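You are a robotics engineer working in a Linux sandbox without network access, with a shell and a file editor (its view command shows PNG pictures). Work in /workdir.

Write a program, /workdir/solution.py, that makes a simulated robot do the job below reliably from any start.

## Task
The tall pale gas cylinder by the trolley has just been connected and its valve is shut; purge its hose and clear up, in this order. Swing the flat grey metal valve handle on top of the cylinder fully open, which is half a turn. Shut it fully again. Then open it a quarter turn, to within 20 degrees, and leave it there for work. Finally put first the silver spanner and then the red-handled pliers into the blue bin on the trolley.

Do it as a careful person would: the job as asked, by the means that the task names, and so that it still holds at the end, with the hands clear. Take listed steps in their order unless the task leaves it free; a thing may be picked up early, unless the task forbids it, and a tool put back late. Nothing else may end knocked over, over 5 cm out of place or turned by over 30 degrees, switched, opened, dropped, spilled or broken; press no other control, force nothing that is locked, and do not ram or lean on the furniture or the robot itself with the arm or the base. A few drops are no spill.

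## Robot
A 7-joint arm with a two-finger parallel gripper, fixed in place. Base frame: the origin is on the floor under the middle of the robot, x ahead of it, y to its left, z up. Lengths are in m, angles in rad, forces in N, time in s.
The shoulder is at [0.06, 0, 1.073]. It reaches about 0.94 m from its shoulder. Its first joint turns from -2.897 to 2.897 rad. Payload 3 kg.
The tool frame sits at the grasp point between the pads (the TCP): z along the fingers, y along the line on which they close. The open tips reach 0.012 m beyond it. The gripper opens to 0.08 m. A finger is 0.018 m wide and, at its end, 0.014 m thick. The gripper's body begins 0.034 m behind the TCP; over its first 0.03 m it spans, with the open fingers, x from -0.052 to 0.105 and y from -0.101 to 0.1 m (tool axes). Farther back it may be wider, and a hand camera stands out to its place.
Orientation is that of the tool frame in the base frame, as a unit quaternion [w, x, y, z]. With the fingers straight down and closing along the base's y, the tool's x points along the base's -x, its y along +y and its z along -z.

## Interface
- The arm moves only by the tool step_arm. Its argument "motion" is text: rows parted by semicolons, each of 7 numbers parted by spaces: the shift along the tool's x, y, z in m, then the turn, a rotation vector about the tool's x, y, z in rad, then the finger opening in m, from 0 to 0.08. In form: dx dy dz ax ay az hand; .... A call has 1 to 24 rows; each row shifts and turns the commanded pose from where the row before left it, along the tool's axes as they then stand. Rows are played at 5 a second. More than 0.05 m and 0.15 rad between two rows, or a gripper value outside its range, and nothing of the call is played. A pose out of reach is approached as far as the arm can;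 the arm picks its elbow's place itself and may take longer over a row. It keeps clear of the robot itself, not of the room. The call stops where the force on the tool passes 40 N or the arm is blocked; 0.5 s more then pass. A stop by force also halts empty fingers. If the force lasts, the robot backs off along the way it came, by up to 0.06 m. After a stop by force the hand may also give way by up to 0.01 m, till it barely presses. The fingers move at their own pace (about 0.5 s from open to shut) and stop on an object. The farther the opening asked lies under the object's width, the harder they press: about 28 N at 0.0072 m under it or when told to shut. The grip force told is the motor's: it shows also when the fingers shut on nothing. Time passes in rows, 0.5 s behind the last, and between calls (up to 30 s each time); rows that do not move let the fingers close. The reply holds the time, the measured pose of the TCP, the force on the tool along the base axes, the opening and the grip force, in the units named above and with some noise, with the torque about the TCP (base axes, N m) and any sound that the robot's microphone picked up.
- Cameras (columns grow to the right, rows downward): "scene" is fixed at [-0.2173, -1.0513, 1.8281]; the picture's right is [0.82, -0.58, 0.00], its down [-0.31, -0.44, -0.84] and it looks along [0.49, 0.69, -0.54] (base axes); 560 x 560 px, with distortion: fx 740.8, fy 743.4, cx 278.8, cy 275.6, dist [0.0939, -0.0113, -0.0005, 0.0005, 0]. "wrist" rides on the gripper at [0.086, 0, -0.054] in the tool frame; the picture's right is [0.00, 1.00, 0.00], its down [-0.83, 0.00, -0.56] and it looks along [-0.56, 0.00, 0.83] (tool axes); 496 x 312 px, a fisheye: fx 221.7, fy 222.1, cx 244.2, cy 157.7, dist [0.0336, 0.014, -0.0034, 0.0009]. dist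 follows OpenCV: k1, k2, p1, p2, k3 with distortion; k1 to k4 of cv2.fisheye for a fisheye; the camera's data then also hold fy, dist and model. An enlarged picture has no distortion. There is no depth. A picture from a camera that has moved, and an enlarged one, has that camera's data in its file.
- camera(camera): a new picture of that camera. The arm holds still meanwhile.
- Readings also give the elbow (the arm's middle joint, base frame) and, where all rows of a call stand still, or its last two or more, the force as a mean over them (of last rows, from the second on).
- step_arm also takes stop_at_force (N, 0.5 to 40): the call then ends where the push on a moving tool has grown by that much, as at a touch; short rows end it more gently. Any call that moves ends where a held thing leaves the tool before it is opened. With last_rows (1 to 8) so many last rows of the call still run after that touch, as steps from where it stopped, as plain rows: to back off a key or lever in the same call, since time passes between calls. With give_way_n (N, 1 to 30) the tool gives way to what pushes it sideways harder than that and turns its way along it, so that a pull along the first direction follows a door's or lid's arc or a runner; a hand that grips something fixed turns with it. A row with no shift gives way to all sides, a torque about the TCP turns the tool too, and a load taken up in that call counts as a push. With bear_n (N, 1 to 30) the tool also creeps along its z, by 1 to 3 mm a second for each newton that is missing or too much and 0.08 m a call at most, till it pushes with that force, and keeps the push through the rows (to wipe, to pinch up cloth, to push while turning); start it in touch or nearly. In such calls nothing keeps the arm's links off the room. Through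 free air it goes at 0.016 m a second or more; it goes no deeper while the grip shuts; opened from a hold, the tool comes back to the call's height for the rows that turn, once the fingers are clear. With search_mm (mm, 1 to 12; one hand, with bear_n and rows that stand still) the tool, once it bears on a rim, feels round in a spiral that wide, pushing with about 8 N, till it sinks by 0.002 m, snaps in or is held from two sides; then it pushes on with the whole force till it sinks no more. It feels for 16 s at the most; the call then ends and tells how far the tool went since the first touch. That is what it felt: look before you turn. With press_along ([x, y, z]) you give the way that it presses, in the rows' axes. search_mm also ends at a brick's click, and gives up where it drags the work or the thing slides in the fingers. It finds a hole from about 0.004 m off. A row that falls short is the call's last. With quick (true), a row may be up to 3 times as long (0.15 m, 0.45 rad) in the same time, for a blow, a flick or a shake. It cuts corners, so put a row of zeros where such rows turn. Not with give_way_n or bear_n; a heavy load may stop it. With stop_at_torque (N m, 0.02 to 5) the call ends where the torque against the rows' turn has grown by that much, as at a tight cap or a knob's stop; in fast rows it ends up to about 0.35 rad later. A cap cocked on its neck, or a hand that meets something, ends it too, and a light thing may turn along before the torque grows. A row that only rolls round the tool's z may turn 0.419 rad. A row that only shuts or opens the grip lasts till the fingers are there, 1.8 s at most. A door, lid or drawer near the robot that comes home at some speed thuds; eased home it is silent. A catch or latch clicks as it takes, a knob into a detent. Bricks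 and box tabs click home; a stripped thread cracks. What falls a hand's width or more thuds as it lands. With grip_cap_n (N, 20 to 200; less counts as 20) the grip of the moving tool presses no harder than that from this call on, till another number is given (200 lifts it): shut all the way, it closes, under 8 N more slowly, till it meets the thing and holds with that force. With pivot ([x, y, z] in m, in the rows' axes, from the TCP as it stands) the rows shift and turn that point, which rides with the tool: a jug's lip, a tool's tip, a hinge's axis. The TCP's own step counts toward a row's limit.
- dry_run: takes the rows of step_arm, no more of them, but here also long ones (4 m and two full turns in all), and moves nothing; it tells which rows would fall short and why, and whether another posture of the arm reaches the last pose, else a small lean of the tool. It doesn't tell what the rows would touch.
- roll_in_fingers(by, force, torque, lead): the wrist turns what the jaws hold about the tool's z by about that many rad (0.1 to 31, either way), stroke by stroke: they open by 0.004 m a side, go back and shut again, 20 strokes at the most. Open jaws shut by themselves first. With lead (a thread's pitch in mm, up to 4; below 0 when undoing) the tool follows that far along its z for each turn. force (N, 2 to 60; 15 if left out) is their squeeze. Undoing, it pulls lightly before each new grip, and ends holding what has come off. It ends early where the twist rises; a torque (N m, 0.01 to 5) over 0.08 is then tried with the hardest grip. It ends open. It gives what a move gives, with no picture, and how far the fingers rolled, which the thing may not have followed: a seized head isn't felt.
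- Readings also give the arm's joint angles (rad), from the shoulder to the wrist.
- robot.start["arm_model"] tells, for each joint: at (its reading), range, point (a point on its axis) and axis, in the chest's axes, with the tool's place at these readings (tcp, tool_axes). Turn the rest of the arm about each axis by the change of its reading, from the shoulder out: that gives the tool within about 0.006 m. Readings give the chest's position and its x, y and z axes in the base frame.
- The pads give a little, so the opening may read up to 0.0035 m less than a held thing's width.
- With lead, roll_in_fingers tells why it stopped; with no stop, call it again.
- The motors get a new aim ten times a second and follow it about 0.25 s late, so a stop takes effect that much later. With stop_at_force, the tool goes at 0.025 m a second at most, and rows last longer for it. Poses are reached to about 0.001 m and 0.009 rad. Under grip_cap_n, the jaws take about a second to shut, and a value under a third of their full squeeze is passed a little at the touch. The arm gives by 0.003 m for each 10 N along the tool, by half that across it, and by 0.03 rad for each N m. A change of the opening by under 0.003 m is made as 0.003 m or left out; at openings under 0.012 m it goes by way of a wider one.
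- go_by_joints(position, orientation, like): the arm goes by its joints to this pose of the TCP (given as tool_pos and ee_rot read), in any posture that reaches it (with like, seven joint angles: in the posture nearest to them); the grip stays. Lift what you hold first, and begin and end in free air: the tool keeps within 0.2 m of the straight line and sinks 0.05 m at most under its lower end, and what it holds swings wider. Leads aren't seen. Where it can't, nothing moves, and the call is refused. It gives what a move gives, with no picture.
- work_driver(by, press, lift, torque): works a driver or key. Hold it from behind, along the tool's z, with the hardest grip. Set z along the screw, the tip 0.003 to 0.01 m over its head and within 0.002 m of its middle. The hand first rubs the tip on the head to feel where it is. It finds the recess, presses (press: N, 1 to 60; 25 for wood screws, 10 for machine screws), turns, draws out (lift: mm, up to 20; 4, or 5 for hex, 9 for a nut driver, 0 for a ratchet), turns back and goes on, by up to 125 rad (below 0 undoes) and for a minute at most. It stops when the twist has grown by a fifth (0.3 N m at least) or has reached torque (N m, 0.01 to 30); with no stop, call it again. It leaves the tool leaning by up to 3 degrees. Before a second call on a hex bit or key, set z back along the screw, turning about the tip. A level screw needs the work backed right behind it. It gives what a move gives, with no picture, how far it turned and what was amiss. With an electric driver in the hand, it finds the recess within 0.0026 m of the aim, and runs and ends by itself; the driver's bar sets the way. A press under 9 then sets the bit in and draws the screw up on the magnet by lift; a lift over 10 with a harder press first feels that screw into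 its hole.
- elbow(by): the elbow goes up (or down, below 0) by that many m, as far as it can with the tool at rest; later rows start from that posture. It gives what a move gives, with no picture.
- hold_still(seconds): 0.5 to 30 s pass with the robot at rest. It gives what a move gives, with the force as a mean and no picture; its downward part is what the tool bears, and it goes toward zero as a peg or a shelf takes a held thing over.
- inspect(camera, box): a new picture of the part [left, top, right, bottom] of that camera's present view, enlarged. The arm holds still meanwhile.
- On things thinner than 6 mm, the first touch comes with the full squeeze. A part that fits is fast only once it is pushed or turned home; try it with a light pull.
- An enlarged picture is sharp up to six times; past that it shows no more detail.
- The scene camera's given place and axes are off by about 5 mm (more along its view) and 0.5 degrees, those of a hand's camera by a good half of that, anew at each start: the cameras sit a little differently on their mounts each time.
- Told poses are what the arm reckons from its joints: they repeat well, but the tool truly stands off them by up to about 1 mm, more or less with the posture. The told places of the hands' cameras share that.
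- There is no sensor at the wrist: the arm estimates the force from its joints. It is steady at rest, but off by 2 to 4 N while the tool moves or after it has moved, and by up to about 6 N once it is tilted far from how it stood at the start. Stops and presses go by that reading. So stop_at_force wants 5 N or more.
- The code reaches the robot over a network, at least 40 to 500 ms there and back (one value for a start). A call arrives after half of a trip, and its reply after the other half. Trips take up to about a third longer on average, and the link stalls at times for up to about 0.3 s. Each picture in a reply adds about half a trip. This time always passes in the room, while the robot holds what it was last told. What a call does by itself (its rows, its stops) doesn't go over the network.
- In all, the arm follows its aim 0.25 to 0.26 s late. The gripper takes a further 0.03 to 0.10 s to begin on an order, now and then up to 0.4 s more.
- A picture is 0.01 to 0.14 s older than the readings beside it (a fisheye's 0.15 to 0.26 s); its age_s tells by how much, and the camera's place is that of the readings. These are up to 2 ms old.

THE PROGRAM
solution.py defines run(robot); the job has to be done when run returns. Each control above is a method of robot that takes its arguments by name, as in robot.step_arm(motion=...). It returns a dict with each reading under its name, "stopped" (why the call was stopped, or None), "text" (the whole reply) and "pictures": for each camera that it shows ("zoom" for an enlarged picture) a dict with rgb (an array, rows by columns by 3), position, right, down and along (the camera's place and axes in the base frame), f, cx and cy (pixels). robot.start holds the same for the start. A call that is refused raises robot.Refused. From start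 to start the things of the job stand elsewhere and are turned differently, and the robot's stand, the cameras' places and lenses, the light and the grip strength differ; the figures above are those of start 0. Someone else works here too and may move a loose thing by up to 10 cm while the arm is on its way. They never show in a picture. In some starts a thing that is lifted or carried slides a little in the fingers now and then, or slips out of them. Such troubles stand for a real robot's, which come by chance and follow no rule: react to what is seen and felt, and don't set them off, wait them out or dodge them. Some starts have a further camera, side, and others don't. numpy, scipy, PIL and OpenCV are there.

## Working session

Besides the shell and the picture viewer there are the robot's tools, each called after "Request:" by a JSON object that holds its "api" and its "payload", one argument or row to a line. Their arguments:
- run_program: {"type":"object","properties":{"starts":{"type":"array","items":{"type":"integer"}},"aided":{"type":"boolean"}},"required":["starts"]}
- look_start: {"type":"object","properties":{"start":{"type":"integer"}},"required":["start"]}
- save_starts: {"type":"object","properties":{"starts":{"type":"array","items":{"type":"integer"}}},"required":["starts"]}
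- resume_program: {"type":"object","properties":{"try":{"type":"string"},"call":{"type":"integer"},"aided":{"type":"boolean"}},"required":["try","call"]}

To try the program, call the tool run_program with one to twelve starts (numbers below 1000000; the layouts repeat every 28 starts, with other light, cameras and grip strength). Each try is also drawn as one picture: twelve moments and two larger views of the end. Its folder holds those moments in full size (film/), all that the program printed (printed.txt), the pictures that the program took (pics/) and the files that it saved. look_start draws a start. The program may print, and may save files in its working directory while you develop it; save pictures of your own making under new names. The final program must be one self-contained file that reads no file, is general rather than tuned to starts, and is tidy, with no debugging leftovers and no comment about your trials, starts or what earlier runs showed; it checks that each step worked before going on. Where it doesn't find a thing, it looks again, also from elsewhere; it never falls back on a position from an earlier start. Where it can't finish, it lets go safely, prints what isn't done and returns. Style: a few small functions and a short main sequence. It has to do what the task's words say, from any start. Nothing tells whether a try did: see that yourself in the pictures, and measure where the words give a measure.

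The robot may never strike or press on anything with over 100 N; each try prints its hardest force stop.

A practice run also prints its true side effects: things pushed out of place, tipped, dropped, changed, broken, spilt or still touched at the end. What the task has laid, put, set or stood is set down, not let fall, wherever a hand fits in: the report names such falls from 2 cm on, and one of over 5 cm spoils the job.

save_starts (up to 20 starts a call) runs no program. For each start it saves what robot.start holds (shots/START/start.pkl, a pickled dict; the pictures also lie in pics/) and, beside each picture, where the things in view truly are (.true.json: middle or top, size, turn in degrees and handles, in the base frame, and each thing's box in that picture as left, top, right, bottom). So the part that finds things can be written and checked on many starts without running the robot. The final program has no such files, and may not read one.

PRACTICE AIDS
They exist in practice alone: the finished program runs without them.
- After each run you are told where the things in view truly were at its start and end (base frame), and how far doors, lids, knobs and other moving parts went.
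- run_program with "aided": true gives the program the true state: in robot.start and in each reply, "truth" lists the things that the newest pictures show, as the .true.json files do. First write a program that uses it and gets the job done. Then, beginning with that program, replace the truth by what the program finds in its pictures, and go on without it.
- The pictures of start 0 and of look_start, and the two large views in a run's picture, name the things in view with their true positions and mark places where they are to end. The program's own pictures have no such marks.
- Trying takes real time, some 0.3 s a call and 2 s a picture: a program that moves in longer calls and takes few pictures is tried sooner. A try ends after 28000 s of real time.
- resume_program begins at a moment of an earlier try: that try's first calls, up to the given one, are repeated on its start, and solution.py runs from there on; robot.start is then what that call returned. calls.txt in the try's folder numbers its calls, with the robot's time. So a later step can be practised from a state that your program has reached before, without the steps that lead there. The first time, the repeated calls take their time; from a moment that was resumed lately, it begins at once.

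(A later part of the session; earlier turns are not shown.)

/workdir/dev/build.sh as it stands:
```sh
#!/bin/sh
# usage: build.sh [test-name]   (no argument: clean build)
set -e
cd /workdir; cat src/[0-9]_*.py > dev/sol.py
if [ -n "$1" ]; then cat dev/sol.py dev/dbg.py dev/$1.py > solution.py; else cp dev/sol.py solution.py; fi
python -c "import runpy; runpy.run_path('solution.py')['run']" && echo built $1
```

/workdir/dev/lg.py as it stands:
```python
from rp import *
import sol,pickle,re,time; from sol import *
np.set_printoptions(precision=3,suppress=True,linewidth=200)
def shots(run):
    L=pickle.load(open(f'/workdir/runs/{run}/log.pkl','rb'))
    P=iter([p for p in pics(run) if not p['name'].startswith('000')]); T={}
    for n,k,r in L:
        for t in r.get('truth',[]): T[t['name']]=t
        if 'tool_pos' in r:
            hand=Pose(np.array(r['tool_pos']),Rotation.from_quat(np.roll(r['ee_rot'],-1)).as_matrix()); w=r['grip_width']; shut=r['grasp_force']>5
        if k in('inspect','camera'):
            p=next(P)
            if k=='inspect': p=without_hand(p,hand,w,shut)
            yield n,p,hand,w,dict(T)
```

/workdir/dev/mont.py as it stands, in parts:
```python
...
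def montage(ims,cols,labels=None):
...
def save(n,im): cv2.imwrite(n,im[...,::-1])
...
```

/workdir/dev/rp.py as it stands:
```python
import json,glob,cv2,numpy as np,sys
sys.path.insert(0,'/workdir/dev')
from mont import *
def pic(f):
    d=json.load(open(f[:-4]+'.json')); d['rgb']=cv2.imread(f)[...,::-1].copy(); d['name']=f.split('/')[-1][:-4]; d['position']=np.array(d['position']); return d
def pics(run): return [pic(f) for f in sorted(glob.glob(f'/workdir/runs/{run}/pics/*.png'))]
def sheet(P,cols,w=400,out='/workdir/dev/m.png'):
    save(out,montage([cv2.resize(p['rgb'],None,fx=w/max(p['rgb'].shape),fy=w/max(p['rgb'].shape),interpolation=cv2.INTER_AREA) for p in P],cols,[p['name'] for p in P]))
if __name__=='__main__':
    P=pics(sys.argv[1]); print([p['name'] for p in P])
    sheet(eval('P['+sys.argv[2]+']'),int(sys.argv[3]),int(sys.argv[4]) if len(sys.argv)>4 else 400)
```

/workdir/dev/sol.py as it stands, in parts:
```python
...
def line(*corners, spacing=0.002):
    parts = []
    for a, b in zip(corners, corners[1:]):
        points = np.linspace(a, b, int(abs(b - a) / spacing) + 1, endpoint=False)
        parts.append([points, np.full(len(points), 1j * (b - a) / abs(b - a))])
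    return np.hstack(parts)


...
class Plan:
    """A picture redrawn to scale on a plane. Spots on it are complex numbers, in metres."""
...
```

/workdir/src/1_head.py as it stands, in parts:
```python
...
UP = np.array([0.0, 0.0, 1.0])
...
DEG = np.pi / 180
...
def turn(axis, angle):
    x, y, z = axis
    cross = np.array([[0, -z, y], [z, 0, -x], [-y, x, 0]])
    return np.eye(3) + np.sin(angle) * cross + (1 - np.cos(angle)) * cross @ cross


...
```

View /workdir/runs/025_start18/film.png

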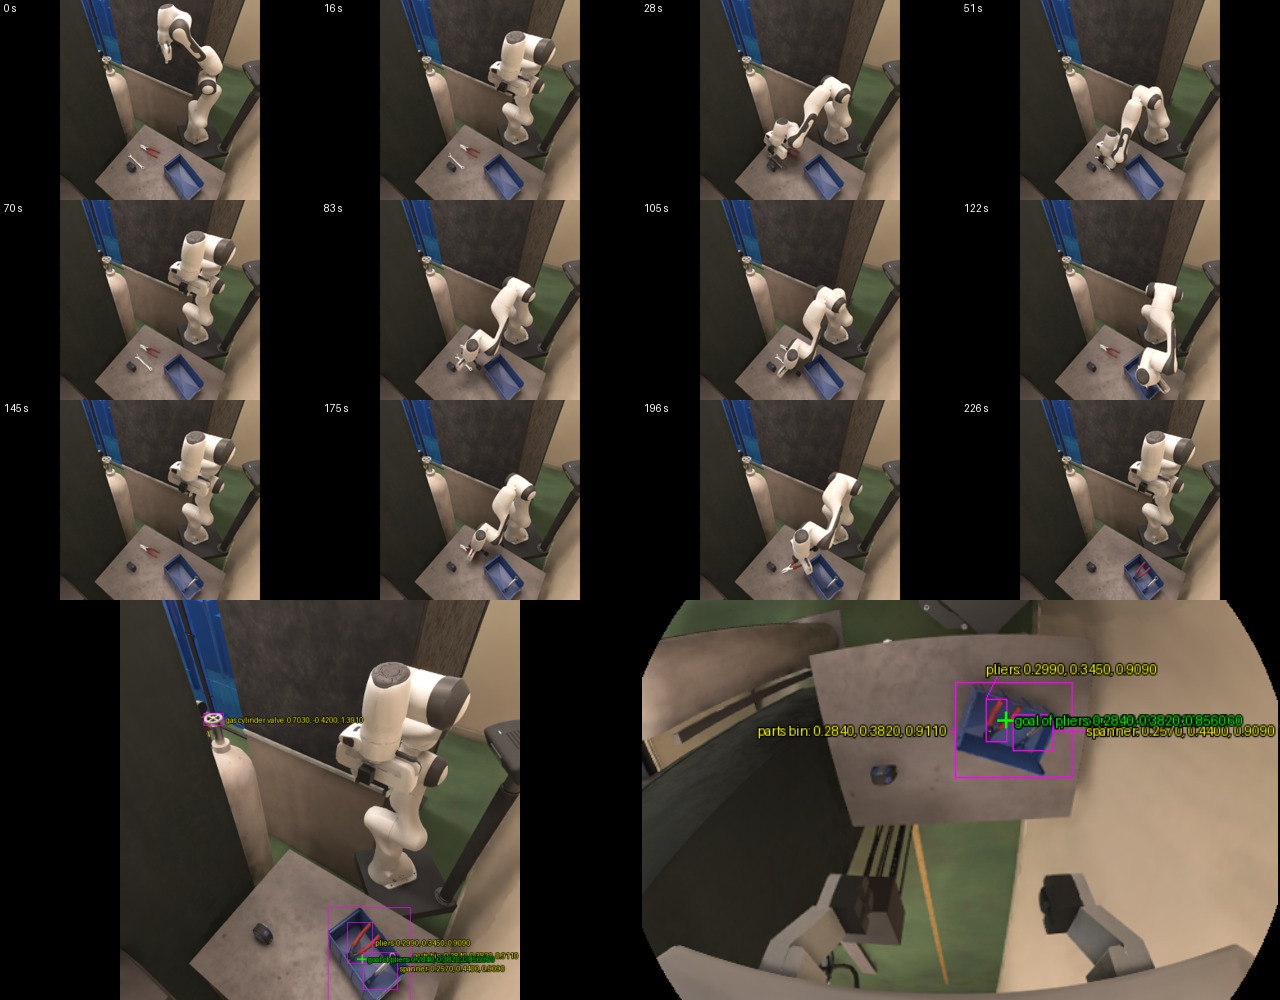

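```bash
cd /workdir && grep -E "fit_tool|slide|clutter" runs/025_start18/log.txt | head -14; grep -E "fit_tool|pick_up" runs/025_start21/log.txt | tail -16; dev/build.sh t4
```

```text
find_clutter [array([0.635, 0.24 , 0.883])]
fit_tool #5 spanner 0.43 [0.582 0.194 0.853] y125 true [0.591, 0.187, 0.853] y-52.0 t1 [0.847, 0.858]
fit_tool #7 spanner 0.61 [0.591 0.19  0.853] y-53 true [0.591, 0.187, 0.853] y-52.0 t1 [0.847, 0.858]
fit_tool #7 pliers 0.65 [0.48  0.123 0.857] y-37 true [0.474, 0.115, 0.857] y-39.0 t1 [0.847, 0.866]
fit_tool #9 pliers 0.66 [0.478 0.125 0.857] y-37 true [0.474, 0.115, 0.857] y-39.0 t1 [0.847, 0.866]
fit_tool #16 spanner 0.65 [0.592 0.189 0.853] y-53 true [0.591, 0.187, 0.853] y-52.0 t1 [0.847, 0.858]
fit_tool #19 spanner 0.53 [0.591 0.189 0.853] y-53 true [0.591, 0.187, 0.853] y-52.0 t1 [0.847, 0.858]
slide_free ! #23 spanner (0.000 -90 -25)
find_clutter [array([0.635, 0.239, 0.883])]
fit_tool #29 spanner 0.44 [0.529 0.21  0.853] y124 true [0.536, 0.207, 0.853] y-52.0 t1 [0.847, 0.858]
fit_tool #31 spanner 0.47 [0.532 0.21  0.853] y-53 true [0.536, 0.207, 0.853] y-52.0 t1 [0.847, 0.858]
fit_tool #31 pliers 0.65 [0.48  0.123 0.857] y-37 true [0.474, 0.115, 0.857] y-39.0 t1 [0.847, 0.866]
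fit_tool #33 pliers 0.66 [0.477 0.125 0.857] y-37 true [0.474, 0.115, 0.857] y-39.0 t1 [0.847, 0.866]
fit_tool #40 spanner 0.55 [0.535 0.207 0.853] y-53 true [0.536, 0.207, 0.853] y-52.0 t1 [0.847, 0.858]
pick_up ! #70 spanner (-0.052 180 -20) True w0.0118
fit_tool #92 pliers 0.70 [0.529 0.138 0.857] y-51 true [0.519, 0.129, 0.857] y-53.0 t1 [0.847, 0.866]
fit_tool #94 pliers 0.67 [0.53  0.139 0.857] y-51 true [0.519, 0.129, 0.857] y-53.0 t1 [0.847, 0.866]
fit_tool #101 pliers 0.66 [0.532 0.131 0.857] y-53 true [0.519, 0.129, 0.857] y-53.0 t1 [0.847, 0.866]
fit_tool #104 pliers 0.61 [0.533 0.132 0.857] y-52 true [0.519, 0.129, 0.857] y-53.0 t1 [0.847, 0.866]
pick_up ! #113 pliers (-0.053 180 -12) False w0.0000
fit_tool #121 pliers 0.68 [0.528 0.149 0.857] y-54 true [0.517, 0.141, 0.857] y-54.0 t1 [0.847, 0.866]
fit_tool #123 pliers 0.65 [0.529 0.15  0.857] y-54 true [0.517, 0.141, 0.857] y-54.0 t1 [0.847, 0.866]
fit_tool #130 pliers 0.66 [0.531 0.143 0.857] y-55 true [0.517, 0.141, 0.857] y-54.0 t1 [0.847, 0.866]
fit_tool #133 pliers 0.38 [0.554 0.125 0.857] y-18 true [0.562, 0.099, 0.857] y-13.0 t1 [0.847, 0.866]
pick_up ! #133 pliers (-0.053 180 -12) False w0.0760
fit_tool #141 pliers 0.48 [0.57  0.109 0.857] y-13 true [0.562, 0.099, 0.857] y-13.0 t1 [0.847, 0.866]
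pick_up ! #141 pliers (-0.053 180 -12) False w0.0760
fit_tool #149 pliers 0.51 [0.57  0.109 0.857] y-13 true [0.562, 0.099, 0.857] y-13.0 t1 [0.847, 0.866]
fit_tool #152 pliers 0.48 [0.574 0.109 0.857] y-13 true [0.562, 0.099, 0.857] y-13.0 t1 [0.847, 0.866]
pick_up ! #161 pliers (-0.053 180 -12) True w0.0548
built t4
```

Request:
{"api": "run_program", "payload": {
  "starts": [10,56,58,60,61,62,63,64,67,68,69,70],
  "aided": true
}}

```text
start 10: the program ran to its end; ended at 931 s after 431 calls; force stops 0; side effects: none; picture: runs/026_start10/film.png
truly, at the start (base frame, m): gas cylinder valve middle [0.632, -0.491, 1.391], turned to 0.0 degrees (shut 0.0, open 180.0); spanner middle [0.491, -0.004, 0.853], turned -45.0 degrees; parts bin middle [0.385, 0.477, 0.911], turned -50.0 degrees; pliers middle [0.441, 0.139, 0.857], turned 49.0 degrees
truly, at the end (base frame, m): gas cylinder valve middle [0.632, -0.491, 1.391], turned to 89.0 degrees (shut 0.0, open 180.0); spanner middle [0.336, 0.435, 0.909], turned 130.0 degrees; parts bin middle [0.385, 0.477, 0.911], turned -50.0 degrees; pliers middle [0.463, 0.051, 0.857], turned 27.0 degrees; tape measure middle [0.63, 0.234, 0.882], turned 135.0 degrees
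truly, parts that move: gas cylinder valve turns from 0 (shut) to 180 (open) degrees: 0 at the start, 0 to 180 on the way, 89 at the end
purge_hose ! #141; pick_up ! #169 spanner (-0.052 180 -12) True w0.0120; lower_into_bin ! #180 (-1, -0.058) True z0.964 w0.0120; shows_in_bin ! #188 True; pick_up ! #203 pliers (-0.053 180 -12) False w0.0759; shows_in_bin ! #209 False; pick_up ! #227 pliers (-0.053 180 0) False w0.0132; shows_in_bin ! #235 False; shun ! #249 at [0.399 0.053 0.875]; pick_up ! #249 pliers (-0.053 180 0) False w0.0768; shows_in_bin ! #255 False; shun ! #269 at [0.404 0.054 0.876]; pick_up ! #269 pliers (-0.053 180 -12) False w0.0768; shows_in_bin ! #275 False; pick_up ! #284 pliers (0.000 0 -10) False w0.0708; shun ! #297 at [0.407 0.034 0.875]; pick_up ! #297 pliers (-0.053 180 -12) False w0.0768; shows_in_bin ! #303 False; shun ! #317 at [0.467 0.063 0.872]; pick_up ! #317 pliers (0.000 0 -10) False w0.0708; shows_in_bin ! #323 False; shun ! #337 at [0.466 0.063 0.872]; pick_up ! #337 pliers (0.000 0 -10) False w0.0708; shows_in_bin ! #343 False; pick_up ! #352 pliers (0.000 0 -10) False w0.0708; shun ! #365 at [0.409 0.035 0.875]; pick_up ! #365 pliers (-0.053 180 0) False w0.0768; shows_in_bin ! #371 False; pick_up ! #380 pliers (0.000 0 -10) False w0.0708; shun ! #393 at [0.465 0.061 0.873]; pick_up ! #393 pliers (0.000 180 10) False w0.0708; shows_in_bin ! #399 False; shun ! #413 at [0.466 0.063 0.872]; pick_up ! #413 pliers (0.000 0 -10) False w0.0708; shows_in_bin ! #419 False; pick_up ! #428 pliers (0.000 0 -10) False w0.0708; Not done: putting the pliers away (the pliers can't be got into the bin).

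start 56: the program ran to its end; ended at 449 s after 232 calls; force stops 0; side effects: none; picture: runs/026_start56/film.png
truly, at the start (base frame, m): gas cylinder valve middle [0.15, -0.744, 1.391], turned to 0.0 degrees (shut 0.0, open 180.0); spanner middle [0.549, -0.26, 0.853], turned 29.0 degrees; parts bin middle [0.403, 0.156, 0.911], turned -40.0 degrees; pliers middle [0.369, -0.274, 0.857], turned -107.0 degrees
truly, at the end (base frame, m): gas cylinder valve middle [0.15, -0.744, 1.391], turned to 90.0 degrees (shut 0.0, open 180.0); spanner middle [0.366, 0.112, 0.909], turned -40.0 degrees; parts bin middle [0.405, 0.155, 0.911], turned -41.0 degrees; pliers middle [0.418, 0.173, 0.909], turned -38.0 degrees
truly, parts that move: gas cylinder valve turns from 0 (shut) to 180 (open) degrees: 0 at the start, 0 to 180 on the way, 90 at the end
purge_hose ! #141; pick_up ! #167 spanner (-0.052 180 0) True w0.0125; lower_into_bin ! #178 (1, -0.058) True z0.968 w0.0122; shows_in_bin ! #186 True; pick_up ! #212 pliers (-0.053 180 -12) True w0.0541; lower_into_bin ! #223 (1, 0.033) True z0.962 w0.0541; shows_in_bin ! #231 True

start 58: the program ran to its end; ended at 622 s after 344 calls; force stops 0; side effects: pliers was let fall 3 cm into its place; picture: runs/026_start58/film.png
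truly, at the start (base frame, m): gas cylinder valve middle [0.526, -0.385, 1.391], turned to 0.0 degrees (shut 0.0, open 180.0); spanner middle [0.446, 0.378, 0.853], turned 137.0 degrees; parts bin middle [0.301, 0.596, 0.911], turned 105.0 degrees; pliers middle [0.436, 0.274, 0.857], turned 140.0 degrees
truly, at the end (base frame, m): gas cylinder valve middle [0.526, -0.385, 1.391], turned to 89.2 degrees (shut 0.0, open 180.0); spanner middle [0.358, 0.611, 0.909], turned 106.0 degrees; parts bin middle [0.301, 0.596, 0.911], turned 106.0 degrees; pliers middle [0.295, 0.592, 0.896], turned 133.0 degrees
truly, parts that move: gas cylinder valve turns from 0 (shut) to 180 (open) degrees: 0 at the start, 0 to 180 on the way, 89.2 at the end
purge_hose ! #147; pick_up ! #178 spanner (0.000 180 10) True w0.0126; lay_down ! #186 [0.068 0.492 0.865] y-135 w0.0126; shows_in_bin ! #194 False; pick_up ! #208 spanner (-0.052 180 -20) False w0.0343; shows_in_bin ! #214 False; shun ! #231 at [0.02  0.547 0.866]; slide_free ! #232 spanner (0.000 -90 0); shows_in_bin ! #238 False; pick_up ! #249 spanner (-0.052 180 -20) False w0.0340; shows_in_bin ! #255 False; pick_up ! #281 spanner (-0.052 180 -20) True w0.0116; lower_into_bin ! #292 (1, -0.058) True z0.960 w0.0116; shows_in_bin ! #300 True; pick_up ! #324 pliers (-0.053 180 0) True w0.0547; lower_into_bin ! #335 (1, 0.033) True z0.969 w0.0547; shows_in_bin ! #343 True

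start 60: the program ran to its end; ended at 658 s after 330 calls; force stops 1, the hardest at 40 N; side effects: none; picture: runs/026_start60/film.png
truly, at the start (base frame, m): gas cylinder valve middle [0.894, 0.25, 1.391], turned to 0.0 degrees (shut 0.0, open 180.0); spanner middle [0.42, 0.49, 0.853], turned -143.0 degrees; parts bin middle [0.19, 0.572, 0.911], turned 64.0 degrees; pliers middle [0.349, 0.356, 0.857], turned -180.0 degrees
truly, at the end (base frame, m): gas cylinder valve middle [0.894, 0.25, 1.391], turned to 89.0 degrees (shut 0.0, open 180.0); spanner middle [0.248, 0.545, 0.909], turned -115.0 degrees; parts bin middle [0.19, 0.572, 0.911], turned 64.0 degrees; pliers middle [0.157, 0.598, 0.917], turned -117.0 degrees
truly, parts that move: gas cylinder valve turns from 0 (shut) to 180 (open) degrees: 0 at the start, 0 to 180 on the way, 89 at the end
purge_hose ! #147; shun ! #167 at [0.42  0.492 0.867]; slide_free ! #168 spanner (0.000 90 0); shows_in_bin ! #174 False; stop! 190 stopped in row 24: the force on the tool passed its limit at 40 N (the [0.3991, 0.4688, 0.8614] [-0.4, 0.9, 0.7]; pick_up ! #196 spanner (-0.026 0 0) True w0.0119; lay_down ! #204 [-0.048  0.427  0.862] y-90 w0.0119; shows_in_bin ! #212 False; pick_up ! #235 spanner (-0.052 180 -20) True w0.0119; lower_into_bin ! #246 (-1, -0.058) True z0.959 w0.0116; shows_in_bin ! #254 True; stop! 276 stopped in row 9: the held thing left the tool; the commanded pose is  [0.3974, 0.3456, 0.9865] [-0.8, 0.3, -0.3]; pick_up ! #278 pliers (-0.053 180 -12) False w0.0000; shows_in_bin ! #286 False; pick_up ! #310 pliers (-0.053 180 -12) True w0.0543; lower_into_bin ! #321 (-1, 0.033) True z0.962 w0.0543; shows_in_bin ! #329 True

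start 61: the program ran to its end; ended at 486 s after 267 calls; force stops 0; side effects: none; picture: runs/026_start61/film.png
truly, at the start (base frame, m): gas cylinder valve middle [0.703, -0.42, 1.391], turned to 0.0 degrees (shut 0.0, open 180.0); spanner middle [0.43, 0.088, 0.853], turned -130.0 degrees; parts bin middle [0.429, 0.401, 0.911], turned -76.0 degrees; pliers middle [0.622, 0.169, 0.857], turned 121.0 degrees
truly, at the end (base frame, m): gas cylinder valve middle [0.703, -0.42, 1.391], turned to 90.4 degrees (shut 0.0, open 180.0); spanner middle [0.369, 0.387, 0.909], turned -75.0 degrees; parts bin middle [0.429, 0.401, 0.911], turned -76.0 degrees; pliers middle [0.469, 0.408, 0.91], turned 102.0 degrees
truly, parts that move: gas cylinder valve turns from 0 (shut) to 180 (open) degrees: 0 at the start, 0 to 180 on the way, 90.4 at the end
purge_hose ! #141; pick_up ! #167 spanner (-0.052 0 32) True w0.0115; lower_into_bin ! #178 (1, -0.058) True z0.959 w0.0115; shows_in_bin ! #186 True; pick_up ! #210 pliers (0.000 0 0) True w0.0483; lay_down ! #218 [0.349 0.631 0.863] y45 w0.0477; shows_in_bin ! #226 False; pick_up ! #247 pliers (-0.053 180 -12) True w0.0544; lower_into_bin ! #258 (-1, 0.033) True z0.960 w0.0544; shows_in_bin ! #266 True

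start 62: the program ran to its end; ended at 646 s after 320 calls; force stops 0; side effects: none; picture: runs/026_start62/film.png
truly, at the start (base frame, m): gas cylinder valve middle [0.15, -0.844, 1.391], turned to 0.0 degrees (shut 0.0, open 180.0); spanner middle [0.475, -0.349, 0.853], turned 63.0 degrees; parts bin middle [0.474, -0.014, 0.911], turned -133.0 degrees; pliers middle [0.36, -0.39, 0.857], turned 99.0 degrees
truly, at the end (base frame, m): gas cylinder valve middle [0.15, -0.844, 1.391], turned to 90.7 degrees (shut 0.0, open 180.0); spanner middle [0.427, 0.028, 0.909], turned 48.0 degrees; parts bin middle [0.474, -0.014, 0.911], turned -133.0 degrees; pliers middle [0.506, -0.047, 0.909], turned 50.0 degrees
truly, parts that move: gas cylinder valve turns from 0 (shut) to 180 (open) degrees: 0 at the start, 0 to 180 on the way, 90.7 at the end
purge_hose ! #153; stop! 180 stopped in row 6: the held thing left the tool; the commanded pose is  [0.4563, -0.3927, 0.9428] [0.3, -1.6, 1.8]; pick_up ! #182 spanner (-0.052 180 -12) False w0.0000; shows_in_bin ! #190 False; pick_up ! #213 spanner (-0.052 180 -12) True w0.0120; lower_into_bin ! #224 (-1, -0.058) True z0.961 w0.0120; shows_in_bin ! #232 True; pick_up ! #260 pliers (0.000 180 0) True w0.0481; lay_down ! #268 [ 0.401 -0.321  0.863] y-135 w0.0478; shows_in_bin ! #276 False; pick_up ! #300 pliers (-0.053 180 -12) True w0.0546; lower_into_bin ! #311 (-1, 0.033) True z0.961 w0.0546; shows_in_bin ! #319 True

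start 63: the program ran to its end; ended at 545 s after 306 calls; force stops 0; side effects: none; picture: runs/026_start63/film.png
truly, at the start (base frame, m): gas cylinder valve middle [0.632, -0.42, 1.391], turned to 0.0 degrees (shut 0.0, open 180.0); spanner middle [0.406, 0.131, 0.853], turned -80.0 degrees; parts bin middle [0.306, 0.457, 0.911], turned 14.0 degrees; pliers middle [0.484, 0.231, 0.857], turned 156.0 degrees
truly, at the end (base frame, m): gas cylinder valve middle [0.632, -0.42, 1.391], turned to 89.7 degrees (shut 0.0, open 180.0); spanner middle [0.322, 0.395, 0.909], turned -166.0 degrees; parts bin middle [0.306, 0.458, 0.911], turned 13.0 degrees; pliers middle [0.293, 0.519, 0.897], turned -140.0 degrees
truly, parts that move: gas cylinder valve turns from 0 (shut) to 180 (open) degrees: 0 at the start, 0 to 180 on the way, 89.7 at the end
purge_hose ! #153; pick_up ! #179 spanner (-0.052 0 32) True w0.0122; lower_into_bin ! #190 (-1, -0.058) True z0.963 w0.0122; shows_in_bin ! #198 True; stop! 220 stopped in row 5: the held thing left the tool; the commanded pose is  [0.478, 0.2301, 0.9303] [1.0, -0.4, -2.8]; pick_up ! #222 pliers (0.000 180 0) False w0.0000; shows_in_bin ! #230 False; pick_up ! #251 pliers (0.000 180 0) True w0.0483; stop! 255 stopped in row 10: the held thing left the tool; the commanded pose is [0.5567, 0.4873, 1.0042] [0.0, -1.8, -0.6]; ! 255 {'heard': 'thud'}; lay_down ! #257 [0.557 0.487 1.004] y-45 w0.0000; shows_in_bin ! #265 False; pick_up ! #286 pliers (-0.053 180 -12) True w0.0547; lower_into_bin ! #297 (-1, 0.033) True z0.963 w0.0547; shows_in_bin ! #305 True

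start 64: the program ran to its end; ended at 733 s after 385 calls; force stops 0; side effects: none; picture: runs/026_start64/film.png
truly, at the start (base frame, m): gas cylinder valve middle [0.632, -0.42, 1.391], turned to 0.0 degrees (shut 0.0, open 180.0); spanner middle [0.704, 0.257, 0.853], turned -29.0 degrees; parts bin middle [0.412, 0.64, 0.911], turned -109.0 degrees; pliers middle [0.313, 0.344, 0.857], turned 101.0 degrees
truly, at the end (base frame, m): gas cylinder valve middle [0.632, -0.42, 1.391], turned to 89.6 degrees (shut 0.0, open 180.0); spanner middle [0.355, 0.66, 0.909], turned -110.0 degrees; parts bin middle [0.412, 0.64, 0.911], turned -109.0 degrees; pliers middle [0.44, 0.64, 0.917], turned -108.0 degrees
truly, parts that move: gas cylinder valve turns from 0 (shut) to 180 (open) degrees: 0 at the start, 0 to 180 on the way, 89.6 at the end
purge_hose ! #147; shun ! #167 at [0.658 0.287 0.872]; slide_free ! #169 spanner (-0.052 -90 -25); shows_in_bin ! #175 False; stop! 196 stopped in row 9: the held thing left the tool; the commanded pose is  [0.4865, 0.2844, 0.9924] [-1.0, 0.8, 0.3]; pick_up ! #198 spanner (-0.052 180 -20) False w0.0000; shows_in_bin ! #206 False; stop! 227 stopped in row 12: the held thing left the tool; the commanded pose is [0.4367, 0.2918, 1.0398] [1.1, 0.8, 0.7]; pick_up ! #229 spanner (-0.052 180 -12) False w0.0000; shows_in_bin ! #237 False; stop! 258 stopped in row 6: the held thing left the tool; the commanded pose is  [0.3937, 0.3255, 0.9381] [0.2, 1.6, -2.2]; pick_up ! #260 spanner (-0.052 180 -12) False w0.0000; shows_in_bin ! #268 False; pick_up ! #294 spanner (-0.052 180 -12) True w0.0122; lower_into_bin ! #305 (1, -0.058) True z0.962 w0.0122; shows_in_bin ! #313 True; stop! 335 stopped in row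 7: the held thing left the tool; the commanded pose is  [0.3131, 0.2888, 0.9644] [1.4, 0.6, -1.0]; pick_up ! #337 pliers (-0.053 180 -20) False w0.0000; shows_in_bin ! #345 False; pick_up ! #366 pliers (-0.053 180 -20) True w0.0540; lower_into_bin ! #376 (1, 0.033) True z0.969 w0.0543; shows_in_bin ! #384 True

start 67: the program ran to its end; ended at 468 s after 236 calls; force stops 0; side effects: none; picture: runs/026_start67/film.png
truly, at the start (base frame, m): gas cylinder valve middle [0.668, -0.456, 1.391], turned to 0.0 degrees (shut 0.0, open 180.0); spanner middle [0.651, 0.245, 0.853], turned -14.0 degrees; parts bin middle [0.499, 0.537, 0.911], turned 65.0 degrees; pliers middle [0.412, 0.339, 0.857], turned 119.0 degrees
truly, at the end (base frame, m): gas cylinder valve middle [0.668, -0.456, 1.391], turned to 90.0 degrees (shut 0.0, open 180.0); spanner middle [0.555, 0.511, 0.909], turned -115.0 degrees; parts bin middle [0.499, 0.537, 0.911], turned 65.0 degrees; pliers middle [0.464, 0.564, 0.918], turned -115.0 degrees
truly, parts that move: gas cylinder valve turns from 0 (shut) to 180 (open) degrees: 0 at the start, 0 to 180 on the way, 90 at the end
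purge_hose ! #147; pick_up ! #173 spanner (-0.052 0 32) True w0.0119; lower_into_bin ! #184 (-1, -0.058) True z0.963 w0.0119; shows_in_bin ! #192 True; pick_up ! #216 pliers (-0.053 180 -20) True w0.0545; lower_into_bin ! #227 (-1, 0.033) True z0.962 w0.0542; shows_in_bin ! #235 True

start 68: the program ran to its end; ended at 699 s after 324 calls; force stops 0; side effects: none; picture: runs/026_start68/film.png
truly, at the start (base frame, m): gas cylinder valve middle [0.703, -0.42, 1.391], turned to 0.0 degrees (shut 0.0, open 180.0); spanner middle [0.566, 0.044, 0.853], turned 152.0 degrees; parts bin middle [0.258, 0.445, 0.911], turned 158.0 degrees; pliers middle [0.38, 0.108, 0.857], turned -142.0 degrees
truly, at the end (base frame, m): gas cylinder valve middle [0.703, -0.42, 1.391], turned to 89.9 degrees (shut 0.0, open 180.0); spanner middle [0.28, 0.502, 0.909], turned -22.0 degrees; parts bin middle [0.258, 0.445, 0.911], turned 158.0 degrees; pliers middle [0.24, 0.407, 0.909], turned -22.0 degrees
truly, parts that move: gas cylinder valve turns from 0 (shut) to 180 (open) degrees: 0 at the start, 0 to 180 on the way, 89.9 at the end
purge_hose ! #153; pick_up ! #179 spanner (0.000 0 0) True w0.0127; lay_down ! #187 [0.54  0.417 0.862] y-0 w0.0127; shows_in_bin ! #195 False; pick_up ! #209 spanner (-0.052 180 -20) False w0.0338; shows_in_bin ! #215 False; pick_up ! #229 spanner (-0.052 180 -20) False w0.0338; pick_up ! #237 spanner (-0.052 180 -20) False w0.0338; pick_up ! #261 spanner (-0.052 180 -20) True w0.0121; lower_into_bin ! #272 (-1, -0.058) True z0.959 w0.0121; shows_in_bin ! #280 True; pick_up ! #304 pliers (-0.053 180 -20) True w0.0546; lower_into_bin ! #315 (-1, 0.033) True z0.961 w0.0546; shows_in_bin ! #323 True

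start 69: the program ran to its end; ended at 766 s after 354 calls; force stops 0; side effects: none; picture: runs/026_start69/film.png
truly, at the start (base frame, m): gas cylinder valve middle [0.668, -0.456, 1.391], turned to 0.0 degrees (shut 0.0, open 180.0); spanner middle [0.703, 0.218, 0.853], turned 133.0 degrees; parts bin middle [0.534, 0.424, 0.911], turned 28.0 degrees; pliers middle [0.53, 0.082, 0.857], turned 126.0 degrees
truly, at the end (base frame, m): gas cylinder valve middle [0.668, -0.456, 1.391], turned to 89.1 degrees (shut 0.0, open 180.0); spanner middle [0.56, 0.37, 0.909], turned 29.0 degrees; parts bin middle [0.534, 0.421, 0.911], turned 28.0 degrees; pliers middle [0.529, 0.468, 0.921], turned -153.0 degrees
truly, parts that move: gas cylinder valve turns from 0 (shut) to 180 (open) degrees: 0 at the start, 0 to 180 on the way, 89.1 at the end
purge_hose ! #147; pick_up ! #179 spanner (-0.026 0 0) True w0.0121; lay_down ! #187 [0.264 0.477 0.863] y45 w0.0121; shows_in_bin ! #195 False; pick_up ! #218 spanner (-0.052 180 -20) True w0.0118; stop! 219 the held thing left the tool; the commanded pose is now the measured o [0.3825, 0.4689, 1.0759] [3.8, -2.4, -1.9]; ! 219 {'heard': 'thud'}; shun ! #219 at [0.383 0.469 1.076]; lower_into_bin ! #219 (-1, -0.058) False z1.076 w0.0000; shows_in_bin ! #229 False; pick_up ! #252 spanner (-0.052 180 -20) True w0.0118; lower_into_bin ! #263 (1, -0.058) True z0.961 w0.0118; shows_in_bin ! #271 True; pick_up ! #294 pliers (0.000 0 0) True w0.0493; lay_down ! #302 [0.283 0.495 0.863] y45 w0.0480; shows_in_bin ! #310 False; pick_up ! #335 pliers (-0.053 180 -12) True w0.0546; lower_into_bin ! #345 (-1, 0.033) True z0.968 w0.0542; shows_in_bin ! #353 True

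start 70: the program ran to its end; ended at 498 s after 273 calls; force stops 0; side effects: none; picture: runs/026_start70/film.png
truly, at the start (base frame, m): gas cylinder valve middle [0.597, -0.456, 1.391], turned to 0.0 degrees (shut 0.0, open 180.0); spanner middle [0.619, 0.175, 0.853], turned 82.0 degrees; parts bin middle [0.339, 0.536, 0.911], turned -25.0 degrees; pliers middle [0.478, 0.231, 0.857], turned 44.0 degrees
truly, at the end (base frame, m): gas cylinder valve middle [0.597, -0.456, 1.391], turned to 88.9 degrees (shut 0.0, open 180.0); spanner middle [0.318, 0.488, 0.909], turned 156.0 degrees; parts bin middle [0.339, 0.536, 0.911], turned -25.0 degrees; pliers middle [0.364, 0.585, 0.898], turned -180.0 degrees
truly, parts that move: gas cylinder valve turns from 0 (shut) to 180 (open) degrees: 0 at the start, 0 to 180 on the way, 88.9 at the end
purge_hose ! #141; pick_up ! #171 spanner (0.024 180 10) True w0.0132; lay_down ! #179 [0.567 0.539 0.864] y-45 w0.0132; shows_in_bin ! #187 False; pick_up ! #210 spanner (-0.052 180 -20) True w0.0119; lower_into_bin ! #221 (-1, -0.058) True z0.960 w0.0119; shows_in_bin ! #229 True; pick_up ! #253 pliers (-0.053 180 -12) True w0.0545; lower_into_bin ! #264 (-1, 0.033) True z0.961 w0.0545; shows_in_bin ! #272 True
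```

```bash
cd /workdir; sed -n '/shows_in_bin ! #188/,$p' runs/026_start10/log.txt | grep -v fit_bin | head -50
```

```text
shows_in_bin ! #188 True
find_clutter [array([0.635, 0.226, 0.883])]
fit_tool #191 pliers 0.68 [0.436 0.142 0.857] y48 true [0.441, 0.139, 0.857] y49.0 t1 [0.847, 0.866]
fit_tool #193 pliers 0.66 [0.437 0.143 0.857] y49 true [0.441, 0.139, 0.857] y49.0 t1 [0.847, 0.866]
fit_tool #200 pliers 0.62 [0.433 0.141 0.857] y49 true [0.441, 0.139, 0.857] y49.0 t1 [0.847, 0.866]
fit_tool #203 pliers 0.23 [0.449 0.118 0.857] y2 true [0.463, 0.067, 0.857] y38.0 t1 [0.847, 0.866]
pick_up ! #203 pliers (-0.053 180 -12) False w0.0759
find_clutter [array([0.634, 0.226, 0.883])]
shows_in_bin ! #209 False
fit_tool #209 pliers 0.40 [0.452 0.09  0.857] y12 true [0.463, 0.067, 0.857] y38.0 t1 [0.847, 0.866]
fit_tool #211 pliers 0.37 [0.45  0.09  0.857] y12 true [0.463, 0.067, 0.857] y38.0 t1 [0.847, 0.866]
fit_tool #218 pliers 0.37 [0.45  0.09  0.857] y13 true [0.463, 0.067, 0.857] y38.0 t1 [0.847, 0.866]
fit_tool #221 pliers 0.35 [0.446 0.089 0.857] y13 true [0.463, 0.067, 0.857] y38.0 t1 [0.847, 0.866]
stop 224 stopped in row 3: the force on the tool changed by as much as was aske [0.3935, 0.0758, 0.8615] [-0.9, 0.7, -1.3]
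pick_up ! #227 pliers (-0.053 180 0) False w0.0132
inhand #228 w0.0132 z0.862 tilt 1 rel [-0.062 -0.04   0.006] foot [0.847, 0.866]
find_clutter [array([0.634, 0.225, 0.883])]
shows_in_bin ! #235 False
fit_tool #235 pliers 0.48 [0.457 0.067 0.857] y13 true [0.463, 0.051, 0.857] y27.0 t1 [0.847, 0.866]
fit_tool #237 pliers 0.44 [0.454 0.068 0.857] y13 true [0.463, 0.051, 0.857] y27.0 t1 [0.847, 0.866]
fit_tool #244 pliers 0.44 [0.457 0.067 0.857] y13 true [0.463, 0.051, 0.857] y27.0 t1 [0.847, 0.866]
fit_tool #247 pliers 0.46 [0.452 0.066 0.857] y14 true [0.463, 0.051, 0.857] y27.0 t1 [0.847, 0.866]
stop 249 stopped in row 17: the force on the tool changed by as much as was ask [0.3994, 0.053, 0.8746] [-6.8, -1.1, 11.0]
shun ! #249 at [0.399 0.053 0.875]
pick_up ! #249 pliers (-0.053 180 0) False w0.0768
find_clutter [array([0.635, 0.226, 0.883])]
shows_in_bin ! #255 False
fit_tool #255 pliers 0.48 [0.466 0.065 0.857] y19 true [0.463, 0.051, 0.857] y27.0 t1 [0.847, 0.866]
fit_tool #257 pliers 0.43 [0.455 0.068 0.857] y13 true [0.463, 0.051, 0.857] y27.0 t1 [0.847, 0.866]
fit_tool #264 pliers 0.44 [0.455 0.067 0.857] y13 true [0.463, 0.051, 0.857] y27.0 t1 [0.847, 0.866]
fit_tool #267 pliers 0.44 [0.455 0.067 0.857] y14 true [0.463, 0.051, 0.857] y27.0 t1 [0.847, 0.866]
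stop 269 stopped in row 18: the force on the tool changed by as much as was ask [0.4035, 0.054, 0.8758] [-0.4, 0.8, -1.6]
shun ! #269 at [0.404 0.054 0.876]
pick_up ! #269 pliers (-0.053 180 -12) False w0.0768
find_clutter [array([0.634, 0.226, 0.883])]
shows_in_bin ! #275 False
fit_tool #275 pliers 0.50 [0.456 0.067 0.857] y13 true [0.463, 0.051, 0.857] y27.0 t1 [0.847, 0.866]
fit_tool #277 pliers 0.44 [0.455 0.068 0.857] y13 true [0.463, 0.051, 0.857] y27.0 t1 [0.847, 0.866]
fit_tool #284 pliers 0.39 [0.464 0.062 0.857] y26 true [0.463, 0.051, 0.857] y27.0 t1 [0.847, 0.866]
pick_up ! #284 pliers (0.000 0 -10) False w0.0708
fit_tool #292 pliers 0.46 [0.459 0.057 0.857] y26 true [0.463, 0.051, 0.857] y27.0 t1 [0.847, 0.866]
fit_tool #295 pliers 0.47 [0.455 0.056 0.857] y25 true [0.463, 0.051, 0.857] y27.0 t1 [0.847, 0.866]
stop 297 stopped in row 20: the force on the tool changed by as much as was ask [0.4067, 0.0335, 0.8753] [0.2, 1.9, -0.9]
shun ! #297 at [0.407 0.034 0.875]
pick_up ! #297 pliers (-0.053 180 -12) False w0.0768
find_clutter [array([0.639, 0.226, 0.883])]
shows_in_bin ! #303 False
fit_tool #303 pliers 0.48 [0.457 0.067 0.857] y13 true [0.463, 0.051, 0.857] y27.0 t1 [0.847, 0.866]
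fit_tool #305 pliers 0.44 [0.454 0.068 0.857] y13 true [0.463, 0.051, 0.857] y27.0 t1 [0.847, 0.866]
fit_tool #312 pliers 0.39 [0.461 0.07  0.857] y14 true [0.463, 0.051, 0.857] y27.0 t1 [0.847, 0.866]
```

View /workdir/runs/026_start10/film.png

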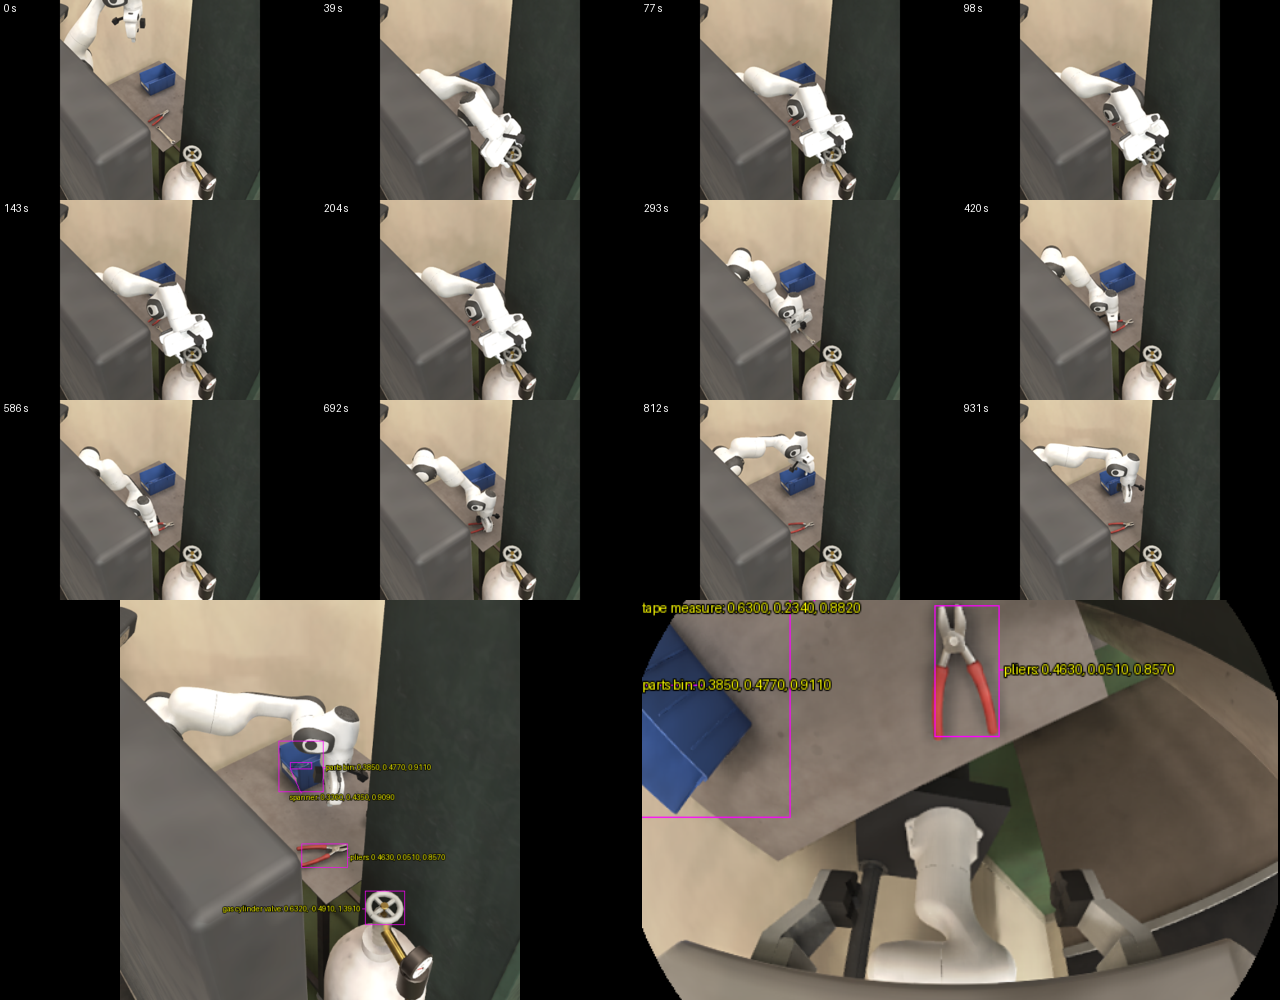

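```bash
cd /workdir/dev && cat > o1.py <<'E'
from lg import *
ims=[];lab=[]
for n,p,hand,w,T in shots('026_start10'):
    if n in (200,211,218,244):
        t=T['pliers']; ang={200:49,211:25,218:25,244:20}[n]
        pl=Plan(p,[*t['centre'][:2],.857],.12,.0004,turn(UP,ang*DEG)); im=pl.rgb.astype(np.uint8).copy()
        for k in range(0,601,25):
            cv2.line(im,(k,0),(k,6 if k%125 else 16),(255,255,0),1); cv2.line(im,(0,k),(6 if k%125 else 16,k),(255,255,0),1)
        ims.append(im);lab.append(n)
save('m.png',montage(ims,2,lab))
E
python o1.py
```

```text
(no output)
```

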